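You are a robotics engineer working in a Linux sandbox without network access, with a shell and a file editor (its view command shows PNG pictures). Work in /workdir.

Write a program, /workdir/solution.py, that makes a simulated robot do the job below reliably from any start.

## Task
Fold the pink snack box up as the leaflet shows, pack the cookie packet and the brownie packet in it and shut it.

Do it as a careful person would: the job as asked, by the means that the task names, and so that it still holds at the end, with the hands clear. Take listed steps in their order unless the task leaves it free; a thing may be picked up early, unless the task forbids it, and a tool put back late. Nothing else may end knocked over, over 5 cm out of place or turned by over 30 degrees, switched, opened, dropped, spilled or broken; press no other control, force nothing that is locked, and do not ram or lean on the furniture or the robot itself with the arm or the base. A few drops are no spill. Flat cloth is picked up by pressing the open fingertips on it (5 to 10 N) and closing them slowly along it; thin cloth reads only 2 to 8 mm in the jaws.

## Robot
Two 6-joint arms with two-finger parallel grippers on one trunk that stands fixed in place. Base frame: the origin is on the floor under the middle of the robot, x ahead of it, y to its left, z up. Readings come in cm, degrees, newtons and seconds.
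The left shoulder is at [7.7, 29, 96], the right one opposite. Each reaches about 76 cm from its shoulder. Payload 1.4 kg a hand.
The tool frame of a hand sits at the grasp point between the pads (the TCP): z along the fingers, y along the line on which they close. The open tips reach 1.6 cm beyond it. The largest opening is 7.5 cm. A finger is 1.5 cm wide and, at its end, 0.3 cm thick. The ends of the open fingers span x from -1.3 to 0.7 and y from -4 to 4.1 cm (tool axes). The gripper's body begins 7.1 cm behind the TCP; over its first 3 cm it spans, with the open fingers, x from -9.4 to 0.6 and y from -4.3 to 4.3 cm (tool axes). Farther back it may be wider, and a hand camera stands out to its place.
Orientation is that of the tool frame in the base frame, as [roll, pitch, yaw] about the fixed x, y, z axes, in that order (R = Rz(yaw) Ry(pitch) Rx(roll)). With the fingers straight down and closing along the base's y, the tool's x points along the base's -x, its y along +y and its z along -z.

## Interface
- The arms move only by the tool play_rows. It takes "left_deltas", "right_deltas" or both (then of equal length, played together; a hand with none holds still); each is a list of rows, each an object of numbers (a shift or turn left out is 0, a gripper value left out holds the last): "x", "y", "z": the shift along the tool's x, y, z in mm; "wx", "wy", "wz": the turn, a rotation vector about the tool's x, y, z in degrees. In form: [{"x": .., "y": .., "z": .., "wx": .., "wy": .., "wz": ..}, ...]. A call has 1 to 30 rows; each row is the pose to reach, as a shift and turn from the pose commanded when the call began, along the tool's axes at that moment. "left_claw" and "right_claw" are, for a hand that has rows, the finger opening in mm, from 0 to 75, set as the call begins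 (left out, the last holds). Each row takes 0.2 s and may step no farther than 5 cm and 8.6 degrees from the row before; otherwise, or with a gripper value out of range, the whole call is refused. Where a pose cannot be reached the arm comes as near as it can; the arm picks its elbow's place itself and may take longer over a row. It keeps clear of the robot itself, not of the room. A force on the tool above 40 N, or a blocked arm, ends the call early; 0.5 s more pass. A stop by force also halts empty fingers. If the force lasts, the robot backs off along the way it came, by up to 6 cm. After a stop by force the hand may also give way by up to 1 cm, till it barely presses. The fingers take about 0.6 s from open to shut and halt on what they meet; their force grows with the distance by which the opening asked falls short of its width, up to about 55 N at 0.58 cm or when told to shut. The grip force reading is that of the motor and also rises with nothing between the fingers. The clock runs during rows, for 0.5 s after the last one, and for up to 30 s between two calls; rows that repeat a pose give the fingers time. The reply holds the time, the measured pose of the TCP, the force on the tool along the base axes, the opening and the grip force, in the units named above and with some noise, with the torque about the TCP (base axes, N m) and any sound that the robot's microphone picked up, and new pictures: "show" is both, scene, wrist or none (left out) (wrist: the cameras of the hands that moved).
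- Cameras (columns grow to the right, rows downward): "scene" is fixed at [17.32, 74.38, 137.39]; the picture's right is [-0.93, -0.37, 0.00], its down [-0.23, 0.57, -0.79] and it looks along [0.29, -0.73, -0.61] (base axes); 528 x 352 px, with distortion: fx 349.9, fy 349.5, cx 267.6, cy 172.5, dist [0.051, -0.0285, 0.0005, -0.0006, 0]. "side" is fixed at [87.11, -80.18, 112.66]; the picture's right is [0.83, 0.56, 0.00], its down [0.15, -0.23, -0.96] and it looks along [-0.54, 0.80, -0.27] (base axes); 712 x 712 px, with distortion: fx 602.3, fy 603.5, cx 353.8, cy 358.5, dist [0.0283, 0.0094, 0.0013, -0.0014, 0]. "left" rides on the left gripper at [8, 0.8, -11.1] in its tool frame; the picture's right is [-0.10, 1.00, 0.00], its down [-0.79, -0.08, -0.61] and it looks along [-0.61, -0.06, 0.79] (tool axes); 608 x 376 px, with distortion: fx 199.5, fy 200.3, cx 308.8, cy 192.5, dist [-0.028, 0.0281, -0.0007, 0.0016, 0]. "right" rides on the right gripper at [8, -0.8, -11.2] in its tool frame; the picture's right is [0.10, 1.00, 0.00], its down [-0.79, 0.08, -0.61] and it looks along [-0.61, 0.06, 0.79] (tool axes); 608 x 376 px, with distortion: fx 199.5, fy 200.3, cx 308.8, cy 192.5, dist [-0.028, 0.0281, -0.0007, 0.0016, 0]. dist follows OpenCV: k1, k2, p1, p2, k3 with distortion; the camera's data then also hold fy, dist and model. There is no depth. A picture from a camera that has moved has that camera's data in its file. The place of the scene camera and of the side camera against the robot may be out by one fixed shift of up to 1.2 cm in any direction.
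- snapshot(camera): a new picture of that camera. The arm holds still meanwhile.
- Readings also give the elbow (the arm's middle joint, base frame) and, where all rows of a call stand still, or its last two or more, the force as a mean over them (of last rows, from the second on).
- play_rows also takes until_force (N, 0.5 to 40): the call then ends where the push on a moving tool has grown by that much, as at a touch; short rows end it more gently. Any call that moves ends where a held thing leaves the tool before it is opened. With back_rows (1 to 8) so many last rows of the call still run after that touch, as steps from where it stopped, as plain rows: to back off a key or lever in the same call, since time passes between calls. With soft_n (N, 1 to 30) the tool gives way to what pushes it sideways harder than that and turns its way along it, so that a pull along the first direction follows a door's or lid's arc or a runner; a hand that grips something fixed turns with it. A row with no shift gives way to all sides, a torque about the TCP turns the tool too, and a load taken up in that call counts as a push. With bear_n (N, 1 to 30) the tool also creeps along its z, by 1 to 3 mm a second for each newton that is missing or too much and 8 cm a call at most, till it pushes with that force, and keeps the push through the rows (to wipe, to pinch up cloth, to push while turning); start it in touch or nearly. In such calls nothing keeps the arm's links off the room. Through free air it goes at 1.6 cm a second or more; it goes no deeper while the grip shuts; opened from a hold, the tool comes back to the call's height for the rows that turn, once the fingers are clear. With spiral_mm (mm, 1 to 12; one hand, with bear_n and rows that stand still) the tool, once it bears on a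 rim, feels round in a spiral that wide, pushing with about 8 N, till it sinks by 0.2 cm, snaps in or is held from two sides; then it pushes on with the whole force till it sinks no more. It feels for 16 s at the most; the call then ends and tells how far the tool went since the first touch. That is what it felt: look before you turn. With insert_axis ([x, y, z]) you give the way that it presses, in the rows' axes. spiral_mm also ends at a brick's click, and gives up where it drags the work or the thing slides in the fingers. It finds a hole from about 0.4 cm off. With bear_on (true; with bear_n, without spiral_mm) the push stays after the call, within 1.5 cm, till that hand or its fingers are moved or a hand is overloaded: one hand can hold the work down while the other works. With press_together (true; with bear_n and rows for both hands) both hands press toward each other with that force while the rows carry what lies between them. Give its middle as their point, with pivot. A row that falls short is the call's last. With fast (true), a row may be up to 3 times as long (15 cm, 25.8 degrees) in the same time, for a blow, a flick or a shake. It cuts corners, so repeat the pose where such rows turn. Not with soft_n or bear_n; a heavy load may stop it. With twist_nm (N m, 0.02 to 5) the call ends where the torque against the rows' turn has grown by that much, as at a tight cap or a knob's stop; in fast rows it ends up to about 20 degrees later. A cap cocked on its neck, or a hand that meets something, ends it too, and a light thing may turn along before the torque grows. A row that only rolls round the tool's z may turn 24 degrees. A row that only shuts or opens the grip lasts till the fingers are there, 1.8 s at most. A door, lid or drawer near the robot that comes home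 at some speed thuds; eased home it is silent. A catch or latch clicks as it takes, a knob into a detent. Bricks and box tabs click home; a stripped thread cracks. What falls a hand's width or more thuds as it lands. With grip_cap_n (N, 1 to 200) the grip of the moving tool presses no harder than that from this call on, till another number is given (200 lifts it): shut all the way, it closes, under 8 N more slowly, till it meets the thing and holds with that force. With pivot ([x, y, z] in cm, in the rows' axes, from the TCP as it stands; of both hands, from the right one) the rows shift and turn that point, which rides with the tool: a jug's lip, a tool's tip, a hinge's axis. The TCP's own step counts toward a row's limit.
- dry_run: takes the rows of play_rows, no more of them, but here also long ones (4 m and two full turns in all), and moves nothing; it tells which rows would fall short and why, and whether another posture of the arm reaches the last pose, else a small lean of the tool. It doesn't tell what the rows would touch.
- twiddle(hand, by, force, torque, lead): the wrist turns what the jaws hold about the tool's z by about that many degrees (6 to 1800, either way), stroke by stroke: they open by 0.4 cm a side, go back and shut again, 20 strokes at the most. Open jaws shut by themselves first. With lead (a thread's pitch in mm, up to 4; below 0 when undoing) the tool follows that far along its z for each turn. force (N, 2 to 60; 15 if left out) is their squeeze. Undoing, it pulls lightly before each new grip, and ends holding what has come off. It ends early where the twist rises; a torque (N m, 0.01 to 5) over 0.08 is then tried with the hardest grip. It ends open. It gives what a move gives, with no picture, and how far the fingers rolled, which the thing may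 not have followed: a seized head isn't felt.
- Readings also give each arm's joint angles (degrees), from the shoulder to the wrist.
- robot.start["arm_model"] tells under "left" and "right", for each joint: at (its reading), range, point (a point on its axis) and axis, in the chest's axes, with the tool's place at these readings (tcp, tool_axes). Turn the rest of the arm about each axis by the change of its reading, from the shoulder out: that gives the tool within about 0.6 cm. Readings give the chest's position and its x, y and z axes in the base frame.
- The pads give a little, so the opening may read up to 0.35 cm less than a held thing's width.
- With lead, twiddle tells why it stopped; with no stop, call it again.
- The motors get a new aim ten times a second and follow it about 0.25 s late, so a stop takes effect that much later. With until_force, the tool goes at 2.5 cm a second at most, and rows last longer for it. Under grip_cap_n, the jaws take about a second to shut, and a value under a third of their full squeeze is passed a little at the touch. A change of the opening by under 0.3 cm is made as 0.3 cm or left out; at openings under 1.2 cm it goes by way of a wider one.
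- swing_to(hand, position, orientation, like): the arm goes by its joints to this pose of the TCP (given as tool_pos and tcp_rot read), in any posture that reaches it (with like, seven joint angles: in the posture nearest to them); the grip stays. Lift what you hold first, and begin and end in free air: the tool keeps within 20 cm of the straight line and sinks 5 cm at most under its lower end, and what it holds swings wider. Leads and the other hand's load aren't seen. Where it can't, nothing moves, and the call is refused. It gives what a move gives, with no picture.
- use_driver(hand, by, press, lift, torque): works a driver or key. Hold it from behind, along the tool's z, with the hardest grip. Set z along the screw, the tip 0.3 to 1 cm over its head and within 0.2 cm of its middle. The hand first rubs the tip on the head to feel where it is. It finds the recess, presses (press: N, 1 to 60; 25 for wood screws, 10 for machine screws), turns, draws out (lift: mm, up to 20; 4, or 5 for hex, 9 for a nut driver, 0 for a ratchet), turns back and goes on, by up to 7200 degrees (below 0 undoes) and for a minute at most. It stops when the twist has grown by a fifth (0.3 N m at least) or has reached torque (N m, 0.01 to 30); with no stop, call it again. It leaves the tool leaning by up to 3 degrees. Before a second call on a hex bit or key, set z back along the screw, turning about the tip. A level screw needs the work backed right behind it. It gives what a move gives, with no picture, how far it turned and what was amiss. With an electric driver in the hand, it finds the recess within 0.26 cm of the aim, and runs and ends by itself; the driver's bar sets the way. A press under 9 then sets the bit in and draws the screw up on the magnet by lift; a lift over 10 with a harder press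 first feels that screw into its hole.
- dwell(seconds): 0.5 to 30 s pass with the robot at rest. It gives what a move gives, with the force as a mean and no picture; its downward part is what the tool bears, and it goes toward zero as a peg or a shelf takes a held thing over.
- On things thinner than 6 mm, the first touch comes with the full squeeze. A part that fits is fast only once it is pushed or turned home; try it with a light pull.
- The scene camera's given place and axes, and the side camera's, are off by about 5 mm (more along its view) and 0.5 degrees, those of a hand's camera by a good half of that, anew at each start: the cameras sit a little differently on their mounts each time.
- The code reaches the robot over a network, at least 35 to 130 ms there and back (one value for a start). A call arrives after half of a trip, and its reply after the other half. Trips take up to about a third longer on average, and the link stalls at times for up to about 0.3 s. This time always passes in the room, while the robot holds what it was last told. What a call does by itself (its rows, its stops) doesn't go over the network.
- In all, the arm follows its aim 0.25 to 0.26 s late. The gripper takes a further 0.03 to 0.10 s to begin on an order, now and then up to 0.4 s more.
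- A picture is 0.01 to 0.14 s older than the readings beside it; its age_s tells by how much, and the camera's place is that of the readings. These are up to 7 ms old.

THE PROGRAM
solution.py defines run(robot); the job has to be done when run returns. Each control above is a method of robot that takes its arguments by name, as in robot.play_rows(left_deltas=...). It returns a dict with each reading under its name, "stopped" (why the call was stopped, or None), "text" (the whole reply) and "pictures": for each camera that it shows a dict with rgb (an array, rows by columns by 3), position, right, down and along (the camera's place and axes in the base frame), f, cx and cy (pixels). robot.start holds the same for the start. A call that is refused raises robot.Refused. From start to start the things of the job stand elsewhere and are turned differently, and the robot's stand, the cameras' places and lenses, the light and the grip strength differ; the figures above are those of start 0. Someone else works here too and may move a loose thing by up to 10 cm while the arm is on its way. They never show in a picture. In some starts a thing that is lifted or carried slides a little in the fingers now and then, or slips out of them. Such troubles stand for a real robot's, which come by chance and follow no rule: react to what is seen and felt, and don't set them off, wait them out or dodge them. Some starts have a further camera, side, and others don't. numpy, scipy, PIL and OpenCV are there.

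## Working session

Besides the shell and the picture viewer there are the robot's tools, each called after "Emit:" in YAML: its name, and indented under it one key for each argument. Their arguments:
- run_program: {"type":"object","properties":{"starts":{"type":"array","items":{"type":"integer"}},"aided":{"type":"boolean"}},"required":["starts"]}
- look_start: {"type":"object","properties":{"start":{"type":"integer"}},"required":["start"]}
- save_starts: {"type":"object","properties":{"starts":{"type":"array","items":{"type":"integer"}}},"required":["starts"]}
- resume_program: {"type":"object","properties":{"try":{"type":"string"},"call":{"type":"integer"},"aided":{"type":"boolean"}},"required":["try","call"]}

Start 0 reads:
time: 0.0
left_tool_pos: [30.33, 14.16, 97.08]
left_tcp_rot: [179.7, 0.3, 179.4]
left_contact_force: [-1.0, 0.3, -0.4]
left_wrist_torque: [-0.02, 0.02, -0.02]
left_gripper_width: 7.5
left_grip_force: 0.0
left_joint angles: [29.1, 12.1, 0.0, 93.2, 74.5, 90.4, 28.5]
left_elbow: [12.6, 26.3, 121.79]
right_tool_pos: [27.7, -44.45, 96.92]
right_tcp_rot: [-180.0, -0.5, 179.3]
right_contact_force: [0.2, 0.4, 0.6]
right_wrist_torque: [-0.08, 0.01, 0.04]
right_gripper_width: 7.5
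right_grip_force: 0.1
right_joint angles: [-28.9, 6.3, 0.0, 100.5, 73.7, 90.2, -28.3]
right_elbow: [10.31, -32.38, 122.19]
chest position: [-0.01, 0.01, 96.0]
chest axes: [[1.0, 0.0, 0.0], [0.0, 1.0, 0.0], [0.0, 0.0, 1.0]]
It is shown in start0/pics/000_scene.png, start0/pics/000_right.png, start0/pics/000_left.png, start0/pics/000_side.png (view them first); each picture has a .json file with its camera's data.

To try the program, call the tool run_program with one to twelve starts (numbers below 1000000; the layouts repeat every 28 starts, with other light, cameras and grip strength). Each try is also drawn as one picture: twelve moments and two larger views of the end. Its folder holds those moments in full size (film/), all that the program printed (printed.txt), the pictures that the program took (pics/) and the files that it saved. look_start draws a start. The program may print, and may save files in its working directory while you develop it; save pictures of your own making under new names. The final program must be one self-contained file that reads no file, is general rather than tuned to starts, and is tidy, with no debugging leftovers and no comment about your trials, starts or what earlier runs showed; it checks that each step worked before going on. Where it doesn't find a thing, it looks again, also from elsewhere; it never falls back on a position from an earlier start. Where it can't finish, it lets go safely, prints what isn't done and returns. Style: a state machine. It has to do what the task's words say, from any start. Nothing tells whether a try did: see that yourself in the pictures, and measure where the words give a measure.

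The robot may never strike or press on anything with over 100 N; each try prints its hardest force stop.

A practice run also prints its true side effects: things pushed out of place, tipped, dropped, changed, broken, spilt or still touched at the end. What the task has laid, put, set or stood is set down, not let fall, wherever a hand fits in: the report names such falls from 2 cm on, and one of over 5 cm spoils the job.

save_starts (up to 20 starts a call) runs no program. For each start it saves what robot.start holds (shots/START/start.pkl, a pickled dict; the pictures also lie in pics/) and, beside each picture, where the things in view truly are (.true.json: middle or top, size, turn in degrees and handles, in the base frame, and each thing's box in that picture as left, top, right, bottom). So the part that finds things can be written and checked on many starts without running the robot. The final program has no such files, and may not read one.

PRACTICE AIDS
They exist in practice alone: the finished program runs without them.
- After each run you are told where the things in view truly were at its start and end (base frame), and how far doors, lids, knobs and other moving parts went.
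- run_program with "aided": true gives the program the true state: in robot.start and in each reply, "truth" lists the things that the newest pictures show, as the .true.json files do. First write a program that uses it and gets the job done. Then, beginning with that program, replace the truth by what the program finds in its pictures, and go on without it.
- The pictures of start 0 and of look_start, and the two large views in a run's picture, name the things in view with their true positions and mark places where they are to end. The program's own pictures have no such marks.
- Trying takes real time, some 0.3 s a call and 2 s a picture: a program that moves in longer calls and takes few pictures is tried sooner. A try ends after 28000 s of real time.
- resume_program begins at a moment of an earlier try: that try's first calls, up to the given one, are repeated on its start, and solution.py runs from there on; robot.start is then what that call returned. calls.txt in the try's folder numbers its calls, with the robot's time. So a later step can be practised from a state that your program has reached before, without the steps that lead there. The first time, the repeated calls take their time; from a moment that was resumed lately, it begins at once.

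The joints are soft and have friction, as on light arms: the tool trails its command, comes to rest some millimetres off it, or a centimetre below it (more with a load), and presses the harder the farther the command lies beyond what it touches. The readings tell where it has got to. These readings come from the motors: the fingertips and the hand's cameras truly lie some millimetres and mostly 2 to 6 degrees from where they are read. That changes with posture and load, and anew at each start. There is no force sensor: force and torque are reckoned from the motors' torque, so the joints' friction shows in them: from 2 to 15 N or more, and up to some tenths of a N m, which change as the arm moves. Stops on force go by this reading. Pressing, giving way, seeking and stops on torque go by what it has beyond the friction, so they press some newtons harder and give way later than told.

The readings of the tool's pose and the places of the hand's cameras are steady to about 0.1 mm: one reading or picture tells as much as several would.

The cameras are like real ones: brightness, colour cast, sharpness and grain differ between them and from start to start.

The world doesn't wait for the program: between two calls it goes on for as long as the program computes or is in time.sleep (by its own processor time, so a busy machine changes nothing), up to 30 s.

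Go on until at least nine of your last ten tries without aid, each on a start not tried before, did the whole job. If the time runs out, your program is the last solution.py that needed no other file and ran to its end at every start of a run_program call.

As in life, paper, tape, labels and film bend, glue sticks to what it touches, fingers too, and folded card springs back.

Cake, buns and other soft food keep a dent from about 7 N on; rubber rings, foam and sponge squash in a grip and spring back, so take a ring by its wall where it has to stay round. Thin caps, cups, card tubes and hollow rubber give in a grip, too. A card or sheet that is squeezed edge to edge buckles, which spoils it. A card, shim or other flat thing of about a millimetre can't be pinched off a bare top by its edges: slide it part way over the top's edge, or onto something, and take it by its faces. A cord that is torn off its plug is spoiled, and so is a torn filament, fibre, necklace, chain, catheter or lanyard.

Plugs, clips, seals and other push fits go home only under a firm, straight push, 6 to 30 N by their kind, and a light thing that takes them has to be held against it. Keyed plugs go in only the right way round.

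```bash
cd /workdir; ls -laR . | head -60; nproc; free -g; python3 -V; pip list 2>/dev/null | head -50
```

```text
.:
total 16
drwxr-xr-x  4 agent agent 4096 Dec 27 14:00 .
drwxr-xr-x 22 root  root  4096 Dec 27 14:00 ..
drwxr-xr-x  2 agent agent 4096 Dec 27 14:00 pics
drwxr-xr-x  3 agent agent 4096 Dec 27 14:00 start0

./pics:
total 8
drwxr-xr-x 2 agent agent 4096 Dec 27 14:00 .
drwxr-xr-x 4 agent agent 4096 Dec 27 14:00 ..

./start0:
total 12
drwxr-xr-x 3 agent agent 4096 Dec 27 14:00 .
drwxr-xr-x 4 agent agent 4096 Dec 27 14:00 ..
drwxr-xr-x 2 agent agent 4096 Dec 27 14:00 pics

./start0/pics:
total 1824
drwxr-xr-x 2 agent agent   4096 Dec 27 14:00 .
drwxr-xr-x 3 agent agent   4096 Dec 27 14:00 ..
-rw-r--r-- 1 agent agent    275 Jan  1  1970 000_left.json
-rw-r--r-- 1 agent agent 389071 Jan  1  1970 000_left.png
-rw-r--r-- 1 agent agent    275 Jan  1  1970 000_right.json
-rw-r--r-- 1 agent agent 317000 Jan  1  1970 000_right.png
-rw-r--r-- 1 agent agent    275 Jan  1  1970 000_scene.json
-rw-r--r-- 1 agent agent 329839 Jan  1  1970 000_scene.png
-rw-r--r-- 1 agent agent    272 Jan  1  1970 000_side.json
-rw-r--r-- 1 agent agent 799370 Jan  1  1970 000_side.png
2
               total        used        free      shared  buff/cache   available
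Mem:               3           0           3           0           0           3
Swap:              0           0           0
Python 3.13.15
```

View /workdir/start0/pics/000_scene.png

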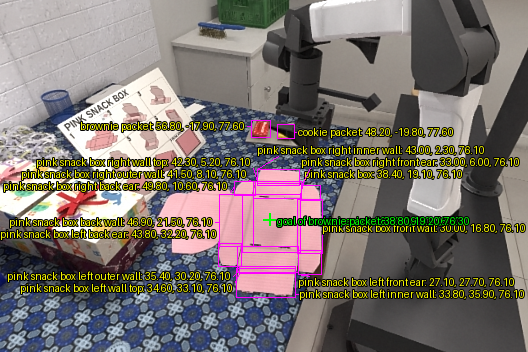

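View /workdir/start0/pics/000_right.png

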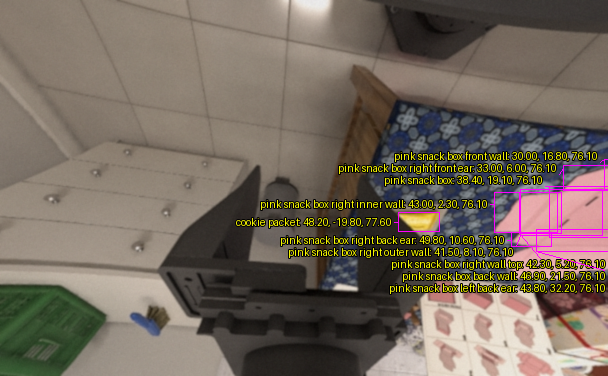

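View /workdir/start0/pics/000_left.png

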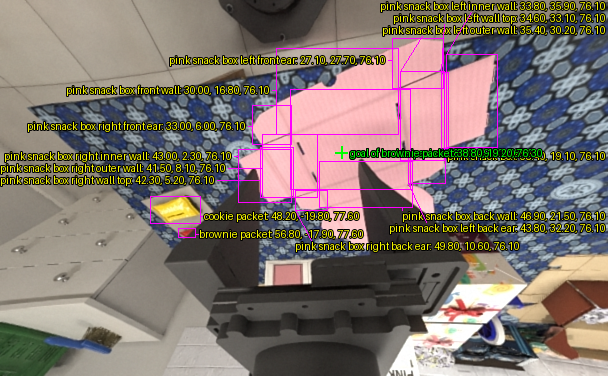

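View /workdir/start0/pics/000_side.png

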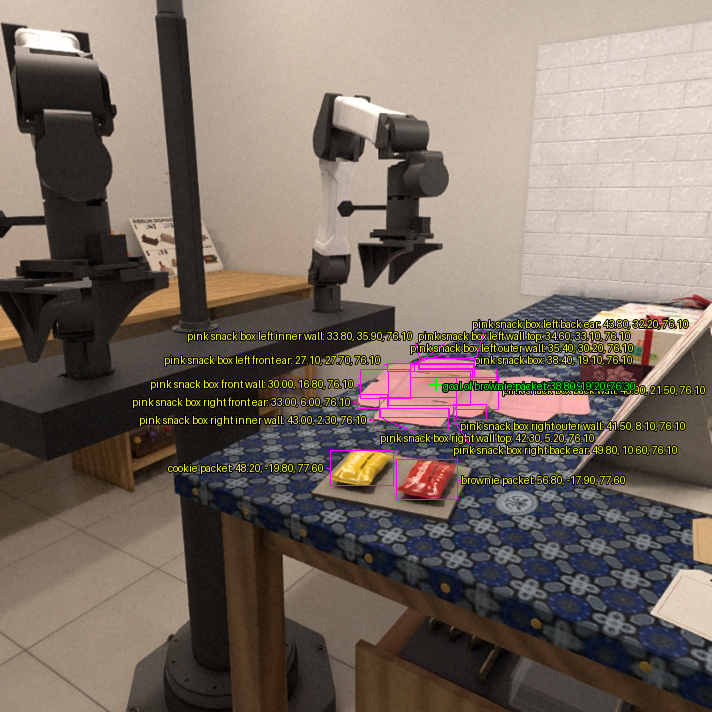

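Emit:
save_starts:
  starts: [0,1,2,3,4,5,6,7,8,9,10,11,12,13,14,15,16,17,18,19]

```text
shots/0: start.pkl, pics/000_scene.true.json, pics/000_right.true.json, pics/000_left.true.json, pics/000_side.true.json
shots/1: start.pkl, pics/000_scene.true.json, pics/000_right.true.json, pics/000_left.true.json, pics/000_side.true.json
shots/2: start.pkl, pics/000_scene.true.json, pics/000_right.true.json, pics/000_left.true.json, pics/000_side.true.json
shots/3: start.pkl, pics/000_scene.true.json, pics/000_right.true.json, pics/000_left.true.json, pics/000_side.true.json
shots/4: start.pkl, pics/000_scene.true.json, pics/000_right.true.json, pics/000_left.true.json, pics/000_side.true.json
shots/5: start.pkl, pics/000_scene.true.json, pics/000_right.true.json, pics/000_left.true.json, pics/000_side.true.json
shots/6: start.pkl, pics/000_scene.true.json, pics/000_right.true.json, pics/000_left.true.json, pics/000_side.true.json
shots/7: start.pkl, pics/000_scene.true.json, pics/000_right.true.json, pics/000_left.true.json, pics/000_side.true.json
shots/8: start.pkl, pics/000_scene.true.json, pics/000_right.true.json, pics/000_left.true.json, pics/000_side.true.json
shots/9: start.pkl, pics/000_scene.true.json, pics/000_right.true.json, pics/000_left.true.json, pics/000_side.true.json
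shots/10: start.pkl, pics/000_scene.true.json, pics/000_right.true.json, pics/000_left.true.json, pics/000_side.true.json
shots/11: start.pkl, pics/000_scene.true.json, pics/000_right.true.json, pics/000_left.true.json, pics/000_side.true.json
shots/12: start.pkl, pics/000_scene.true.json, pics/000_right.true.json, pics/000_left.true.json, pics/000_side.true.json
shots/13: start.pkl, pics/000_scene.true.json, pics/000_right.true.json, pics/000_left.true.json, pics/000_side.true.json
shots/14: start.pkl, pics/000_scene.true.json, pics/000_right.true.json, pics/000_left.true.json, pics/000_side.true.json
shots/15: start.pkl, pics/000_scene.true.json, pics/000_right.true.json, pics/000_left.true.json, pics/000_side.true.json
shots/16: start.pkl, pics/000_scene.true.json, pics/000_right.true.json, pics/000_left.true.json, pics/000_side.true.json
shots/17: start.pkl, pics/000_scene.true.json, pics/000_right.true.json, pics/000_left.true.json, pics/000_side.true.json
shots/18: start.pkl, pics/000_scene.true.json, pics/000_right.true.json, pics/000_left.true.json, pics/000_side.true.json
shots/19: start.pkl, pics/000_scene.true.json, pics/000_right.true.json, pics/000_left.true.json, pics/000_side.true.json
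```

```bash
cd /workdir; cat start0/pics/*.json; python3 -c "
import numpy, scipy, cv2, PIL; print(numpy.__version__, scipy.__version__, cv2.__version__, PIL.__version__)
import importlib
for m in ['matplotlib','skimage','sklearn','mujoco','torch','numba']:
    try: importlib.import_module(m); print(m,'ok')
    except Exception as e: print(m,'no')
"; df -h /workdir
```

```text
{"position": [22.24, 14.93, 108.03], "right": [0.1074, 0.9943, 0.0047], "down": [0.7823, -0.0875, 0.6167], "along": [0.6136, -0.0625, -0.7871], "f": 199.5, "cx": 308.8, "cy": 192.5, "fy": 200.3, "dist": [-0.028, 0.0281, -0.0007, 0.0016, 0], "model": "radial", "age_s": 0.031}{"position": [19.87, -45.14, 108.11], "right": [-0.0862, 0.9963, 0.0004], "down": [0.7929, 0.0684, 0.6055], "along": [0.6032, 0.0525, -0.7958], "f": 199.5, "cx": 308.8, "cy": 192.5, "fy": 200.3, "dist": [-0.028, 0.0281, -0.0007, 0.0016, 0], "model": "radial", "age_s": 0.018}{"position": [17.32, 74.38, 137.39], "right": [-0.9299, -0.3678, 0.0], "down": [-0.2261, 0.5715, -0.7888], "along": [0.2901, -0.7335, -0.6146], "f": 349.9, "cx": 267.6, "cy": 172.5, "fy": 349.5, "dist": [0.051, -0.0285, 0.0005, -0.0006, 0], "model": "radial", "age_s": 0.042}{"position": [87.11, -80.18, 112.66], "right": [0.8285, 0.56, 0.0], "down": [0.1521, -0.2251, -0.9624], "along": [-0.5389, 0.7973, -0.2717], "f": 602.3, "cx": 353.8, "cy": 358.5, "fy": 603.5, "dist": [0.0283, 0.0094, 0.0013, -0.0014, 0], "model": "radial", "age_s": 0.042}2.3.5 1.16.1 4.12.0 12.3.0
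matplotlib no
skimage no
sklearn no
mujoco ok
torch no
numba no
Filesystem      Size  Used Avail Use% Mounted on
/dev/vda        252G  1.5G   80G   2% /
```

Emit:
save_starts:
  starts: [20,21,22,23,24,25,26,27]

```text
shots/20: start.pkl, pics/000_scene.true.json, pics/000_right.true.json, pics/000_left.true.json, pics/000_side.true.json
shots/21: start.pkl, pics/000_scene.true.json, pics/000_right.true.json, pics/000_left.true.json, pics/000_side.true.json
shots/22: start.pkl, pics/000_scene.true.json, pics/000_right.true.json, pics/000_left.true.json, pics/000_side.true.json
shots/23: start.pkl, pics/000_scene.true.json, pics/000_right.true.json, pics/000_left.true.json, pics/000_side.true.json
shots/24: start.pkl, pics/000_scene.true.json, pics/000_right.true.json, pics/000_left.true.json, pics/000_side.true.json
shots/25: start.pkl, pics/000_scene.true.json, pics/000_right.true.json, pics/000_left.true.json, pics/000_side.true.json
shots/26: start.pkl, pics/000_scene.true.json, pics/000_right.true.json, pics/000_left.true.json, pics/000_side.true.json
shots/27: start.pkl, pics/000_scene.true.json, pics/000_right.true.json, pics/000_left.true.json, pics/000_side.true.json
```

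```bash
cd /workdir; ls shots/0 shots/0/pics; cat shots/0/pics/000_scene.true.json; echo; python3 -c "
import pickle
d=pickle.load(open('shots/0/start.pkl','rb'))
for k,v in d.items():
    if k=='pictures':
        for c,p in v.items(): print(c,{a:(b if a!='rgb' else b.shape) for a,b in p.items()})
    else: print(k,':',v)
"
```

```text
shots/0:
pics
start.pkl

shots/0/pics:
000_left.json
000_left.png
000_left.true.json
000_right.json
000_right.png
000_right.true.json
000_scene.json
000_scene.png
000_scene.true.json
000_side.json
000_side.png
000_side.true.json
{"time_s": 0.0, "things": [{"name": "pink snack box", "centre": [38.4, 19.1, 76.1], "size": [17.6, 12.3, 0.3], "yaw": -75.0, "tilt": 0, "foot_top_z": [76.0, 76.3], "box": [242, 194, 300, 252]}, {"name": "cookie packet", "centre": [48.2, -19.8, 77.6], "size": [5.2, 10.0, 2.1], "yaw": 12.0, "tilt": 0, "foot_top_z": [76.6, 78.7], "box": [277, 124, 294, 138]}, {"name": "pink snack box inside", "top": [38.8, 19.2, 76.3], "size": [13.2, 9.6], "yaw": -75.0}, {"name": "brownie packet", "centre": [56.8, -17.9, 77.6], "size": [5.2, 10.0, 2.1], "yaw": 12.0, "tilt": 0, "foot_top_z": [76.6, 78.7], "box": [251, 120, 270, 137]}, {"name": "pink snack box front wall", "centre": [30.0, 16.8, 76.1], "moves": "turns", "axis": [-0.26, 0.96, 0.0], "pivot": [32.5, 17.5, 76.1], "now": 0.0, "shut_open": [90.0, 0.0], "box": [297, 199, 322, 253]}, {"name": "pink snack box right front ear", "centre": [33.0, 6.0, 76.1], "handles": [[34.0, 4.0, 76.1]], "moves": "turns", "axis": [-0.96, -0.26, 0.0], "pivot": [32.1, 8.6, 76.1], "now": -0.0, "shut_open": [90.0, 0.0], "box": [301, 185, 320, 200]}, {"name": "pink snack box right outer wall", "centre": [41.5, 8.1, 76.1], "moves": "turns", "axis": [-0.96, -0.26, 0.0], "pivot": [40.8, 10.6, 76.1], "now":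 0.0, "shut_open": [90.0, 0.0], "box": [253, 181, 301, 198]}, {"name": "pink snack box left front ear", "centre": [27.1, 27.7, 76.1], "handles": [[26.9, 29.9, 76.1]], "moves": "turns", "axis": [0.96, 0.26, 0.0], "pivot": [27.6, 25.0, 76.1], "now": -0.0, "shut_open": [90.0, 0.0], "box": [298, 250, 321, 274]}, {"name": "pink snack box right wall top", "centre": [42.3, 5.2, 76.1], "moves": "turns", "axis": [-0.96, -0.26, 0.0], "pivot": [42.2, 5.5, 76.1], "now": 0.0, "shut_open": [90.0, 0.0], "box": [257, 181, 299, 185]}, {"name": "pink snack box left outer wall", "centre": [35.4, 30.2, 76.1], "moves": "turns", "axis": [0.96, 0.26, 0.0], "pivot": [36.1, 27.7, 76.1], "now": 0.0, "shut_open": [90.0, 0.0], "box": [237, 246, 298, 272]}, {"name": "pink snack box right inner wall", "centre": [43.0, 2.3, 76.1], "handles": [[43.5, 0.6, 76.1]], "moves": "turns", "axis": [-0.96, -0.26, 0.0], "pivot": [42.3, 4.9, 76.1], "now": 0.0, "shut_open": [90.0, 0.0], "box": [257, 169, 299, 183]}, {"name": "pink snack box back wall", "centre": [46.9, 21.5, 76.1], "moves": "turns", "axis": [0.26, -0.96, 0.0], "pivot": [44.4, 20.8, 76.1], "now": -0.0, "shut_open": [90.0, 0.0], "box": [219, 194, 253, 246]}, {"name": "pink snack box left wall top", "centre": [34.6, 33.1, 76.1], "moves": "turns", "axis": [0.96, 0.26, 0.0], "pivot": [34.7, 32.8, 76.1], "now": 0.0, "shut_open": [90.0, 0.0], "box": [239, 266, 295, 273]}, {"name": "pink snack box right back ear", "centre": [49.8, 10.6, 76.1], "handles": [[50.0, 8.4, 76.1]], "moves": "turns", "axis": [-0.96, -0.26, 0.0], "pivot": [49.2, 13.3, 76.1], "now": 0.0, "shut_open": [90.0, 0.0], "box": [234, 181, 255, 195]}, {"name": "pink snack box left inner wall", "centre": [33.8, 35.9, 76.1], "handles": [[33.3, 37.7, 76.1]], "moves": "turns", "axis": [0.96, 0.26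, 0.0], "pivot": [34.5, 33.4, 76.1], "now": 0.0, "shut_open": [90.0, 0.0], "box": [236, 268, 295, 297]}, {"name": "pink snack box left back ear", "centre": [43.8, 32.2, 76.1], "handles": [[42.9, 34.3, 76.1]], "moves": "turns", "axis": [0.96, 0.26, 0.0], "pivot": [44.7, 29.7, 76.1], "now": 0.0, "shut_open": [90.0, 0.0], "box": [218, 243, 241, 266]}]}
stopped : None
text : time: 0.0
left_tool_pos: [30.33, 14.16, 97.08]
left_tcp_rot: [179.7, 0.3, 179.4]
left_contact_force: [-1.0, 0.3, -0.4]
left_wrist_torque: [-0.02, 0.02, -0.02]
left_gripper_width: 7.5
left_grip_force: 0.0
left_joint angles: [29.1, 12.1, 0.0, 93.2, 74.5, 90.4, 28.5]
left_elbow: [12.6, 26.3, 121.79]
right_tool_pos: [27.7, -44.45, 96.92]
right_tcp_rot: [-180.0, -0.5, 179.3]
right_contact_force: [0.2, 0.4, 0.6]
right_wrist_torque: [-0.08, 0.01, 0.04]
right_gripper_width: 7.5
right_grip_force: 0.1
right_joint angles: [-28.9, 6.3, 0.0, 100.5, 73.7, 90.2, -28.3]
right_elbow: [10.31, -32.38, 122.19]
chest position: [-0.01, 0.01, 96.0]
chest axes: [[1.0, 0.0, 0.0], [0.0, 1.0, 0.0], [0.0, 0.0, 1.0]]
time : 0.0
left_tool_pos : [30.33, 14.16, 97.08]
left_tcp_rot : [179.7, 0.3, 179.4]
left_contact_force : [-1.0, 0.3, -0.4]
left_wrist_torque : [-0.02, 0.02, -0.02]
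left_gripper_width : 7.5
left_grip_force : 0.0
left_joint angles : [29.1, 12.1, 0.0, 93.2, 74.5, 90.4, 28.5]
left_elbow : [12.6, 26.3, 121.79]
right_tool_pos : [27.7, -44.45, 96.92]
right_tcp_rot : [-180.0, -0.5, 179.3]
right_contact_force : [0.2, 0.4, 0.6]
right_wrist_torque : [-0.08, 0.01, 0.04]
right_gripper_width : 7.5
right_grip_force : 0.1
right_joint angles : [-28.9, 6.3, 0.0, 100.5, 73.7, 90.2, -28.3]
right_elbow : [10.31, -32.38, 122.19]
chest position : [-0.01, 0.01, 96.0]
chest axes : [[1.0, 0.0, 0.0], [0.0, 1.0, 0.0], [0.0, 0.0, 1.0]]
scene {'position': array([ 17.32,  74.38, 137.39]), 'right': array([-0.9299, -0.3678,  0.    ]), 'down': array([-0.2261,  0.5715, -0.7888]), 'along': array([ 0.2901, -0.7335, -0.6146]), 'f': 349.9, 'cx': 267.6, 'cy': 172.5, 'fy': 349.5, 'dist': array([ 0.051 , -0.0285,  0.0005, -0.0006,  0.    ]), 'model': 'radial', 'age_s': 0.042, 'rgb': (352, 528, 3)}
right {'position': array([ 19.87, -45.14, 108.11]), 'right': array([-8.620e-02,  9.963e-01,  4.000e-04]), 'down': array([0.7929, 0.0684, 0.6055]), 'along': array([ 0.6032,  0.0525, -0.7958]), 'f': 199.5, 'cx': 308.8, 'cy': 192.5, 'fy': 200.3, 'dist': array([-0.028 ,  0.0281, -0.0007,  0.0016,  0.    ]), 'model': 'radial', 'age_s': 0.018, 'rgb': (376, 608, 3)}
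left {'position': array([ 22.24,  14.93, 108.03]), 'right': array([0.1074, 0.9943, 0.0047]), 'down': array([ 0.7823, -0.0875,  0.6167]), 'along': array([ 0.6136, -0.0625, -0.7871]), 'f': 199.5, 'cx': 308.8, 'cy': 192.5, 'fy': 200.3, 'dist': array([-0.028 ,  0.0281, -0.0007,  0.0016,  0.    ]), 'model': 'radial', 'age_s': 0.031, 'rgb': (376, 608, 3)}
side {'position': array([ 87.11, -80.18, 112.66]), 'right': array([0.8285, 0.56  , 0.    ]), 'down': array([ 0.1521, -0.2251, -0.9624]), 'along': array([-0.5389,  0.7973, -0.2717]), 'f': 602.3, 'cx': 353.8, 'cy': 358.5, 'fy': 603.5, 'dist': array([ 0.0283,  0.0094,  0.0013, -0.0014,  0.    ]), 'model': 'radial', 'age_s': 0.042, 'rgb': (712, 712, 3)}
arm_model : {'left': {'at': [29.14, 12.14, 0.0, 93.22, 74.52, 90.42, 28.54], 'range': [[-148.0, 173.0], [-88.0, 118.0], [0.0, 0.0], [2.0, 175.0], [-88.0, 88.0], [2.0, 178.0], [-118.0, 118.0]], 'point': [[6.0, 30.0, -4.09], [7.75, 29.02, 0.0], [7.75, 29.02, 0.0], [12.59, 26.32, 25.81], [34.62, 14.05, 25.11], [38.08, 12.12, 17.72], [34.65, 14.06, 14.18]], 'axis': [[0.0, 0.0, -1.0], [0.4869, 0.8735, 0.0], [0.0, 0.0, 0.0], [0.4869, 0.8735, 0.0], [0.4869, 0.8735, 0.0], [0.8735, -0.4869, 0.0022], [-0.0054, -0.0053, 1.0]], 'slides': [False, False, False, False, False, False, False], 'tcp': [30.32, 14.17, 1.06], 'tool_axes': [[-0.9999, 0.0104, -0.0054], [0.0104, 0.9999, 0.0054], [0.0054, 0.0053, -1.0]]}, 'right': {'at': [-28.94, 6.29, 0.0, 100.47, 73.73, 90.22, -28.27], 'range': [[-148.0, 173.0], [-88.0, 118.0], [0.0, 0.0], [2.0, 175.0], [-88.0, 88.0], [2.0, 178.0], [-118.0, 118.0]], 'point': [[6.0, -30.0, -4.09], [7.75, -30.97, 0.0], [7.75, -30.97, 0.0], [10.28, -32.37, 26.24], [32.33, -44.56, 24.92], [35.73, -46.44, 17.49], [32.24, -44.52, 13.99]], 'axis': [[0.0, 0.0, 1.0], [0.4839, 0.8751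, 0.0], [0.0, 0.0, 0.0], [0.4839, 0.8751, 0.0], [0.4839, 0.8751, 0.0], [-0.8751, 0.4839, 0.0086], [-0.0094, 0.0008, -1.0]], 'slides': [False, False, False, False, False, False, False], 'tcp': [27.71, -44.46, 0.93], 'tool_axes': [[-0.9999, 0.0117, 0.0094], [0.0117, 0.9999, 0.0007], [-0.0094, 0.0008, -1.0]]}}
```

```bash
cd /workdir; mkdir -p v; cat > ov.py <<'E'
import pickle, numpy as np, cv2, json
from PIL import Image
ims=[]
for s in range(28):
    d=pickle.load(open(f'shots/{s}/start.pkl','rb'))
    P=d['pictures'] if 'pictures' in d else d
    th={}
    for c in ['scene','left','right','side']:
        try:
            for t in json.load(open(f'shots/{s}/pics/000_{c}.true.json'))['things']: th[t['name']]=t
        except FileNotFoundError: pass
    b=th['pink snack box']; ck=th.get('cookie packet',{}); br=th.get('brownie packet',{})
    print(s,b['centre'],b['size'],b['yaw'],'| ck',ck.get('centre'),ck.get('size'),ck.get('yaw'),'| br',br.get('centre'),br.get('size'),br.get('yaw'), [k for k in th if 'pink' not in k and 'packet' not in k], 'side' in d, d['left_tool_pos'], d['right_tool_pos'], d['scene']['position'], d['scene']['rgb'].shape, d['left']['rgb'].shape, d['left']['f'])
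    ims.append(cv2.resize(d['scene']['rgb'],(528,352)))
for k in range(0,28,12):
    L=ims[k:k+12]
    while len(L)%3: L.append(np.zeros_like(L[0]))
    Image.fromarray(np.vstack([np.hstack(L[i:i+3]) for i in range(0,len(L),3)])).save(f'v/ov{k}.png')
E
python3 ov.py
```

```text
Traceback (most recent call last):
  File "/workdir/ov.py", line 13, in <module>
    print(s,b['centre'],b['size'],b['yaw'],'| ck',ck.get('centre'),ck.get('size'),ck.get('yaw'),'| br',br.get('centre'),br.get('size'),br.get('yaw'), [k for k in th if 'pink' not in k and 'packet' not in k], 'side' in d, d['left_tool_pos'], d['right_tool_pos'], d['scene']['position'], d['scene']['rgb'].shape, d['left']['rgb'].shape, d['left']['f'])
                                                                                                                                                                                                                                                                      ~^^^^^^^^^
KeyError: 'scene'
```

```bash
cd /workdir; sed -i "s/d\['scene'\]/P['scene']/g; s/d\['left'\]/P['left']/g; s/'side' in d/'side' in P/" ov.py; python3 ov.py
```

```text
0 [38.4, 19.1, 76.1] [17.6, 12.3, 0.3] -75.0 | ck [48.2, -19.8, 77.6] [5.2, 10.0, 2.1] 12.0 | br [56.8, -17.9, 77.6] [5.2, 10.0, 2.1] 12.0 [] True [30.33, 14.16, 97.08] [27.7, -44.45, 96.92] [ 17.32  74.38 137.39] (352, 528, 3) (376, 608, 3) 199.5
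1 [52.3, 18.4, 76.1] [17.6, 12.3, 0.3] 7.0 | ck [49.4, -10.4, 77.6] [5.2, 10.0, 2.1] 112.0 | br [46.2, -2.2, 77.6] [5.2, 10.0, 2.1] 112.0 [] True [31.18, 24.24, 101.26] [28.38, -42.42, 96.95] [ 11.75 -46.27 162.87] (352, 528, 3) (376, 608, 3) 199.5
2 [44.7, 10.7, 76.1] [17.6, 12.3, 0.3] -98.0 | ck [51.8, -16.6, 77.6] [5.2, 10.0, 2.1] -33.0 | br [59.1, -21.4, 77.6] [5.2, 10.0, 2.1] -33.0 [] True [26.68, 45.6, 100.4] [25.7, -46.65, 100.77] [  8.9  -73.4  192.11] (352, 528, 3) (376, 608, 3) 199.5
3 [39.9, 12.2, 76.1] [17.6, 12.3, 0.3] -77.0 | ck [43.6, -22.0, 77.6] [5.2, 10.0, 2.1] 174.0 | br [34.8, -21.1, 77.6] [5.2, 10.0, 2.1] 174.0 [] True [31.63, 10.29, 97.2] [25.56, -46.82, 96.84] [-29.49  79.96 215.14] (352, 528, 3) (376, 608, 3) 199.5
4 [45.9, 23.7, 76.1] [17.6, 12.3, 0.3] -92.0 | ck [59.7, -16.3, 77.6] [5.2, 10.0, 2.1] 149.0 | br [52.1, -11.8, 77.6] [5.2, 10.0, 2.1] 149.0 [] True [34.38, 19.55, 97.09] [28.61, -42.49, 100.03] [ 24.09 -61.97 156.16] (352, 528, 3) (376, 608, 3) 199.5
5 [54.2, 29.5, 76.1] [17.6, 12.3, 0.3] 158.0 | ck [50.5, -5.0, 77.6] [5.2, 10.0, 2.1] -96.0 | br [49.5, -13.7, 77.6] [5.2, 10.0, 2.1] -96.0 ['snack board'] True [21.51, 50.99, 96.9] [29.42, -40.61, 96.77] [ 33.69  67.46 165.7 ] (352, 528, 3) (376, 608, 3) 199.5
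6 [39.7, 29.4, 76.1] [17.6, 12.3, 0.3] -90.0 | ck [41.9, -5.6, 77.6] [5.2, 10.0, 2.1] -39.0 | br [48.7, -11.2, 77.6] [5.2, 10.0, 2.1] -39.0 [] True [31.93, 34.7, 97.05] [30.29, -38.92, 96.74] [ 15.05 -49.55 162.23] (352, 528, 3) (376, 608, 3) 199.5
7 [40.5, 17.9, 76.1] [17.6, 12.3, 0.3] -77.0 | ck [48.5, -18.0, 77.6] [5.2, 10.0, 2.1] 72.0 | br [51.2, -9.6, 77.6] [5.2, 10.0, 2.1] 72.0 [] True [29.46, 15.19, 100.07] [28.04, -43.81, 96.78] [ 22.96  63.23 152.03] (352, 528, 3) (376, 608, 3) 199.5
8 [48.5, 16.5, 76.1] [17.6, 12.3, 0.3] -88.0 | ck [46.7, -12.0, 77.6] [5.2, 10.0, 2.1] -6.0 | br [55.5, -13.0, 77.6] [5.2, 10.0, 2.1] -6.0 [] True [27.79, 18.53, 102.49] [27.66, -44.23, 96.88] [ 18.2  -46.11 166.72] (352, 528, 3) (376, 608, 3) 199.5
9 [46.0, 13.7, 76.1] [17.6, 12.3, 0.3] 51.0 | ck [55.0, -12.1, 77.6] [5.2, 10.0, 2.1] 179.0 | br [46.2, -11.9, 77.6] [5.2, 10.0, 2.1] 179.0 [] True [34.0, 19.85, 97.18] [27.39, -44.8, 101.53] [ 11.77 -55.74 165.69] (352, 528, 3) (376, 608, 3) 199.5
10 [42.9, 21.1, 76.1] [17.6, 12.3, 0.3] -13.0 | ck [33.3, -7.1, 77.6] [5.2, 10.0, 2.1] 27.0 | br [41.2, -3.0, 77.6] [5.2, 10.0, 2.1] 27.0 [] True [29.73, 25.93, 101.48] [29.74, -40.64, 100.0] [  1.41  64.33 154.62] (352, 528, 3) (376, 608, 3) 199.5
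11 [35.8, 27.4, 76.1] [17.6, 12.3, 0.3] -76.0 | ck [32.6, -7.6, 77.6] [5.2, 10.0, 2.1] -19.0 | br [40.9, -10.4, 77.6] [5.2, 10.0, 2.1] -19.0 [] True [27.72, 28.22, 100.56] [30.46, -38.53, 96.84] [-23.19  99.43 153.39] (352, 528, 3) (376, 608, 3) 199.5
12 [38.5, 26.9, 76.1] [17.6, 12.3, 0.3] -112.0 | ck [36.8, -6.4, 77.6] [5.2, 10.0, 2.1] -17.0 | br [45.2, -9.0, 77.6] [5.2, 10.0, 2.1] -17.0 [] True [28.92, 31.09, 100.13] [30.26, -39.08, 97.13] [ -6.17  90.51 171.81] (352, 528, 3) (376, 608, 3) 199.5
13 [48.6, 23.2, 76.1] [17.6, 12.3, 0.3] -91.0 | ck [44.6, -12.4, 77.6] [5.2, 10.0, 2.1] 10.0 | br [53.2, -10.9, 77.6] [5.2, 10.0, 2.1] 10.0 [] True [30.67, 24.95, 97.04] [28.75, -42.17, 99.77] [ 28.4   52.1  166.42] (352, 528, 3) (376, 608, 3) 199.5
14 [44.6, 22.1, 76.1] [17.6, 12.3, 0.3] -100.0 | ck [45.5, -12.0, 77.6] [5.2, 10.0, 2.1] -24.0 | br [53.5, -15.6, 77.6] [5.2, 10.0, 2.1] -24.0 [] True [33.15, 21.33, 97.0] [28.47, -42.68, 96.64] [  2.63  90.85 224.44] (352, 528, 3) (376, 608, 3) 199.5
15 [40.6, 13.0, 76.1] [17.6, 12.3, 0.3] -116.0 | ck [44.5, -20.7, 77.6] [5.2, 10.0, 2.1] 40.0 | br [51.3, -15.1, 77.6] [5.2, 10.0, 2.1] 40.0 ['snack board'] True [25.97, 46.46, 101.83] [26.69, -46.17, 97.39] [  0.61 -42.95 164.79] (352, 528, 3) (376, 608, 3) 199.5
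16 [41.1, 29.8, 76.1] [17.6, 12.3, 0.3] -121.0 | ck [48.7, -6.4, 77.6] [5.2, 10.0, 2.1] 80.0 | br [50.1, 2.3, 77.6] [5.2, 10.0, 2.1] 80.0 [] True [27.26, 28.72, 97.15] [30.67, -37.92, 97.01] [-12.84 138.24 176.9 ] (352, 528, 3) (376, 608, 3) 199.5
17 [40.1, 16.3, 76.1] [17.6, 12.3, 0.3] -98.0 | ck [44.8, -19.6, 77.6] [5.2, 10.0, 2.1] 144.0 | br [37.7, -14.4, 77.6] [5.2, 10.0, 2.1] 144.0 ['snack board'] True [25.13, 47.82, 96.72] [27.38, -44.74, 99.97] [ 96.39  57.22 143.56] (352, 528, 3) (376, 608, 3) 199.5
18 [40.6, 29.6, 76.2] [17.6, 12.3, 0.3] -74.0 | ck [42.7, -6.7, 77.6] [5.2, 10.0, 2.1] -154.0 | br [34.8, -10.5, 77.6] [5.2, 10.0, 2.1] -154.0 [] True [31.05, 29.47, 99.8] [30.46, -38.55, 96.99] [ -8.11  67.36 194.72] (352, 528, 3) (376, 608, 3) 199.5
19 [44.9, 19.0, 76.1] [17.6, 12.3, 0.3] -65.0 | ck [59.3, -5.5, 77.6] [5.2, 10.0, 2.1] -164.0 | br [50.9, -8.0, 77.6] [5.2, 10.0, 2.1] -164.0 [] True [33.9, 20.36, 97.08] [28.41, -42.32, 96.62] [  9.57 -51.88 159.38] (352, 528, 3) (376, 608, 3) 199.5
20 [41.9, 23.5, 76.1] [17.6, 12.3, 0.3] -87.0 | ck [41.1, -12.8, 77.6] [5.2, 10.0, 2.1] 103.0 | br [39.1, -4.2, 77.6] [5.2, 10.0, 2.1] 103.0 [] True [30.96, 24.52, 97.06] [29.48, -40.62, 96.86] [-17.83 -74.03 227.63] (352, 528, 3) (376, 608, 3) 199.5
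21 [37.5, 7.9, 76.1] [17.6, 12.3, 0.3] -97.0 | ck [48.5, -13.7, 77.6] [5.2, 10.0, 2.1] -103.0 | br [46.4, -22.2, 77.6] [5.2, 10.0, 2.1] -103.0 [] True [26.0, 7.41, 99.83] [25.44, -47.48, 96.85] [ 23.14  64.03 141.35] (352, 528, 3) (376, 608, 3) 199.5
22 [32.9, 28.9, 76.1] [17.6, 12.3, 0.3] -86.0 | ck [38.5, -7.6, 77.6] [5.2, 10.0, 2.1] -38.0 | br [45.4, -13.0, 77.6] [5.2, 10.0, 2.1] -38.0 [] True [29.02, 26.98, 97.12] [30.48, -38.56, 96.88] [-33.51 119.53 193.65] (352, 528, 3) (376, 608, 3) 199.5
23 [44.3, 14.2, 76.1] [17.6, 12.3, 0.3] -121.0 | ck [52.0, -15.0, 77.6] [5.2, 10.0, 2.1] -108.0 | br [49.3, -23.4, 77.6] [5.2, 10.0, 2.1] -108.0 [] True [34.54, 19.19, 97.09] [26.3, -45.62, 100.31] [  3.67 122.01 187.35] (352, 528, 3) (376, 608, 3) 199.5
24 [40.9, 20.8, 76.1] [17.6, 12.3, 0.3] -99.0 | ck [47.9, -12.9, 77.6] [5.2, 10.0, 2.1] -119.0 | br [43.6, -20.5, 77.6] [5.2, 10.0, 2.1] -119.0 [] True [32.7, 22.48, 99.2] [28.3, -43.45, 101.49] [  4.18  59.8  147.3 ] (352, 528, 3) (376, 608, 3) 199.5
25 [45.2, 7.1, 76.1] [17.6, 12.3, 0.3] -106.0 | ck [60.1, -20.4, 77.6] [5.2, 10.0, 2.1] -130.0 | br [54.5, -27.2, 77.6] [5.2, 10.0, 2.1] -130.0 [] True [32.16, 9.5, 97.06] [24.55, -48.65, 96.85] [  9.93  86.3  160.59] (352, 528, 3) (376, 608, 3) 199.5
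26 [46.4, 28.1, 76.1] [17.6, 12.3, 0.3] -104.0 | ck [41.0, -8.9, 77.6] [5.2, 10.0, 2.1] 25.0 | br [49.0, -5.1, 77.6] [5.2, 10.0, 2.1] 25.0 [] True [35.04, 30.5, 97.04] [29.89, -39.68, 96.78] [ 13.83  67.93 151.14] (352, 528, 3) (376, 608, 3) 199.5
27 [51.6, 2.1, 76.1] [17.6, 12.3, 0.3] 29.0 | ck [52.8, -20.5, 77.6] [5.2, 10.0, 2.1] -50.0 | br [58.4, -27.3, 77.6] [5.2, 10.0, 2.1] -50.0 [] True [28.45, 43.01, 99.72] [23.66, -49.22, 101.79] [ 26.14 -63.3  165.52] (352, 528, 3) (376, 608, 3) 199.5
```

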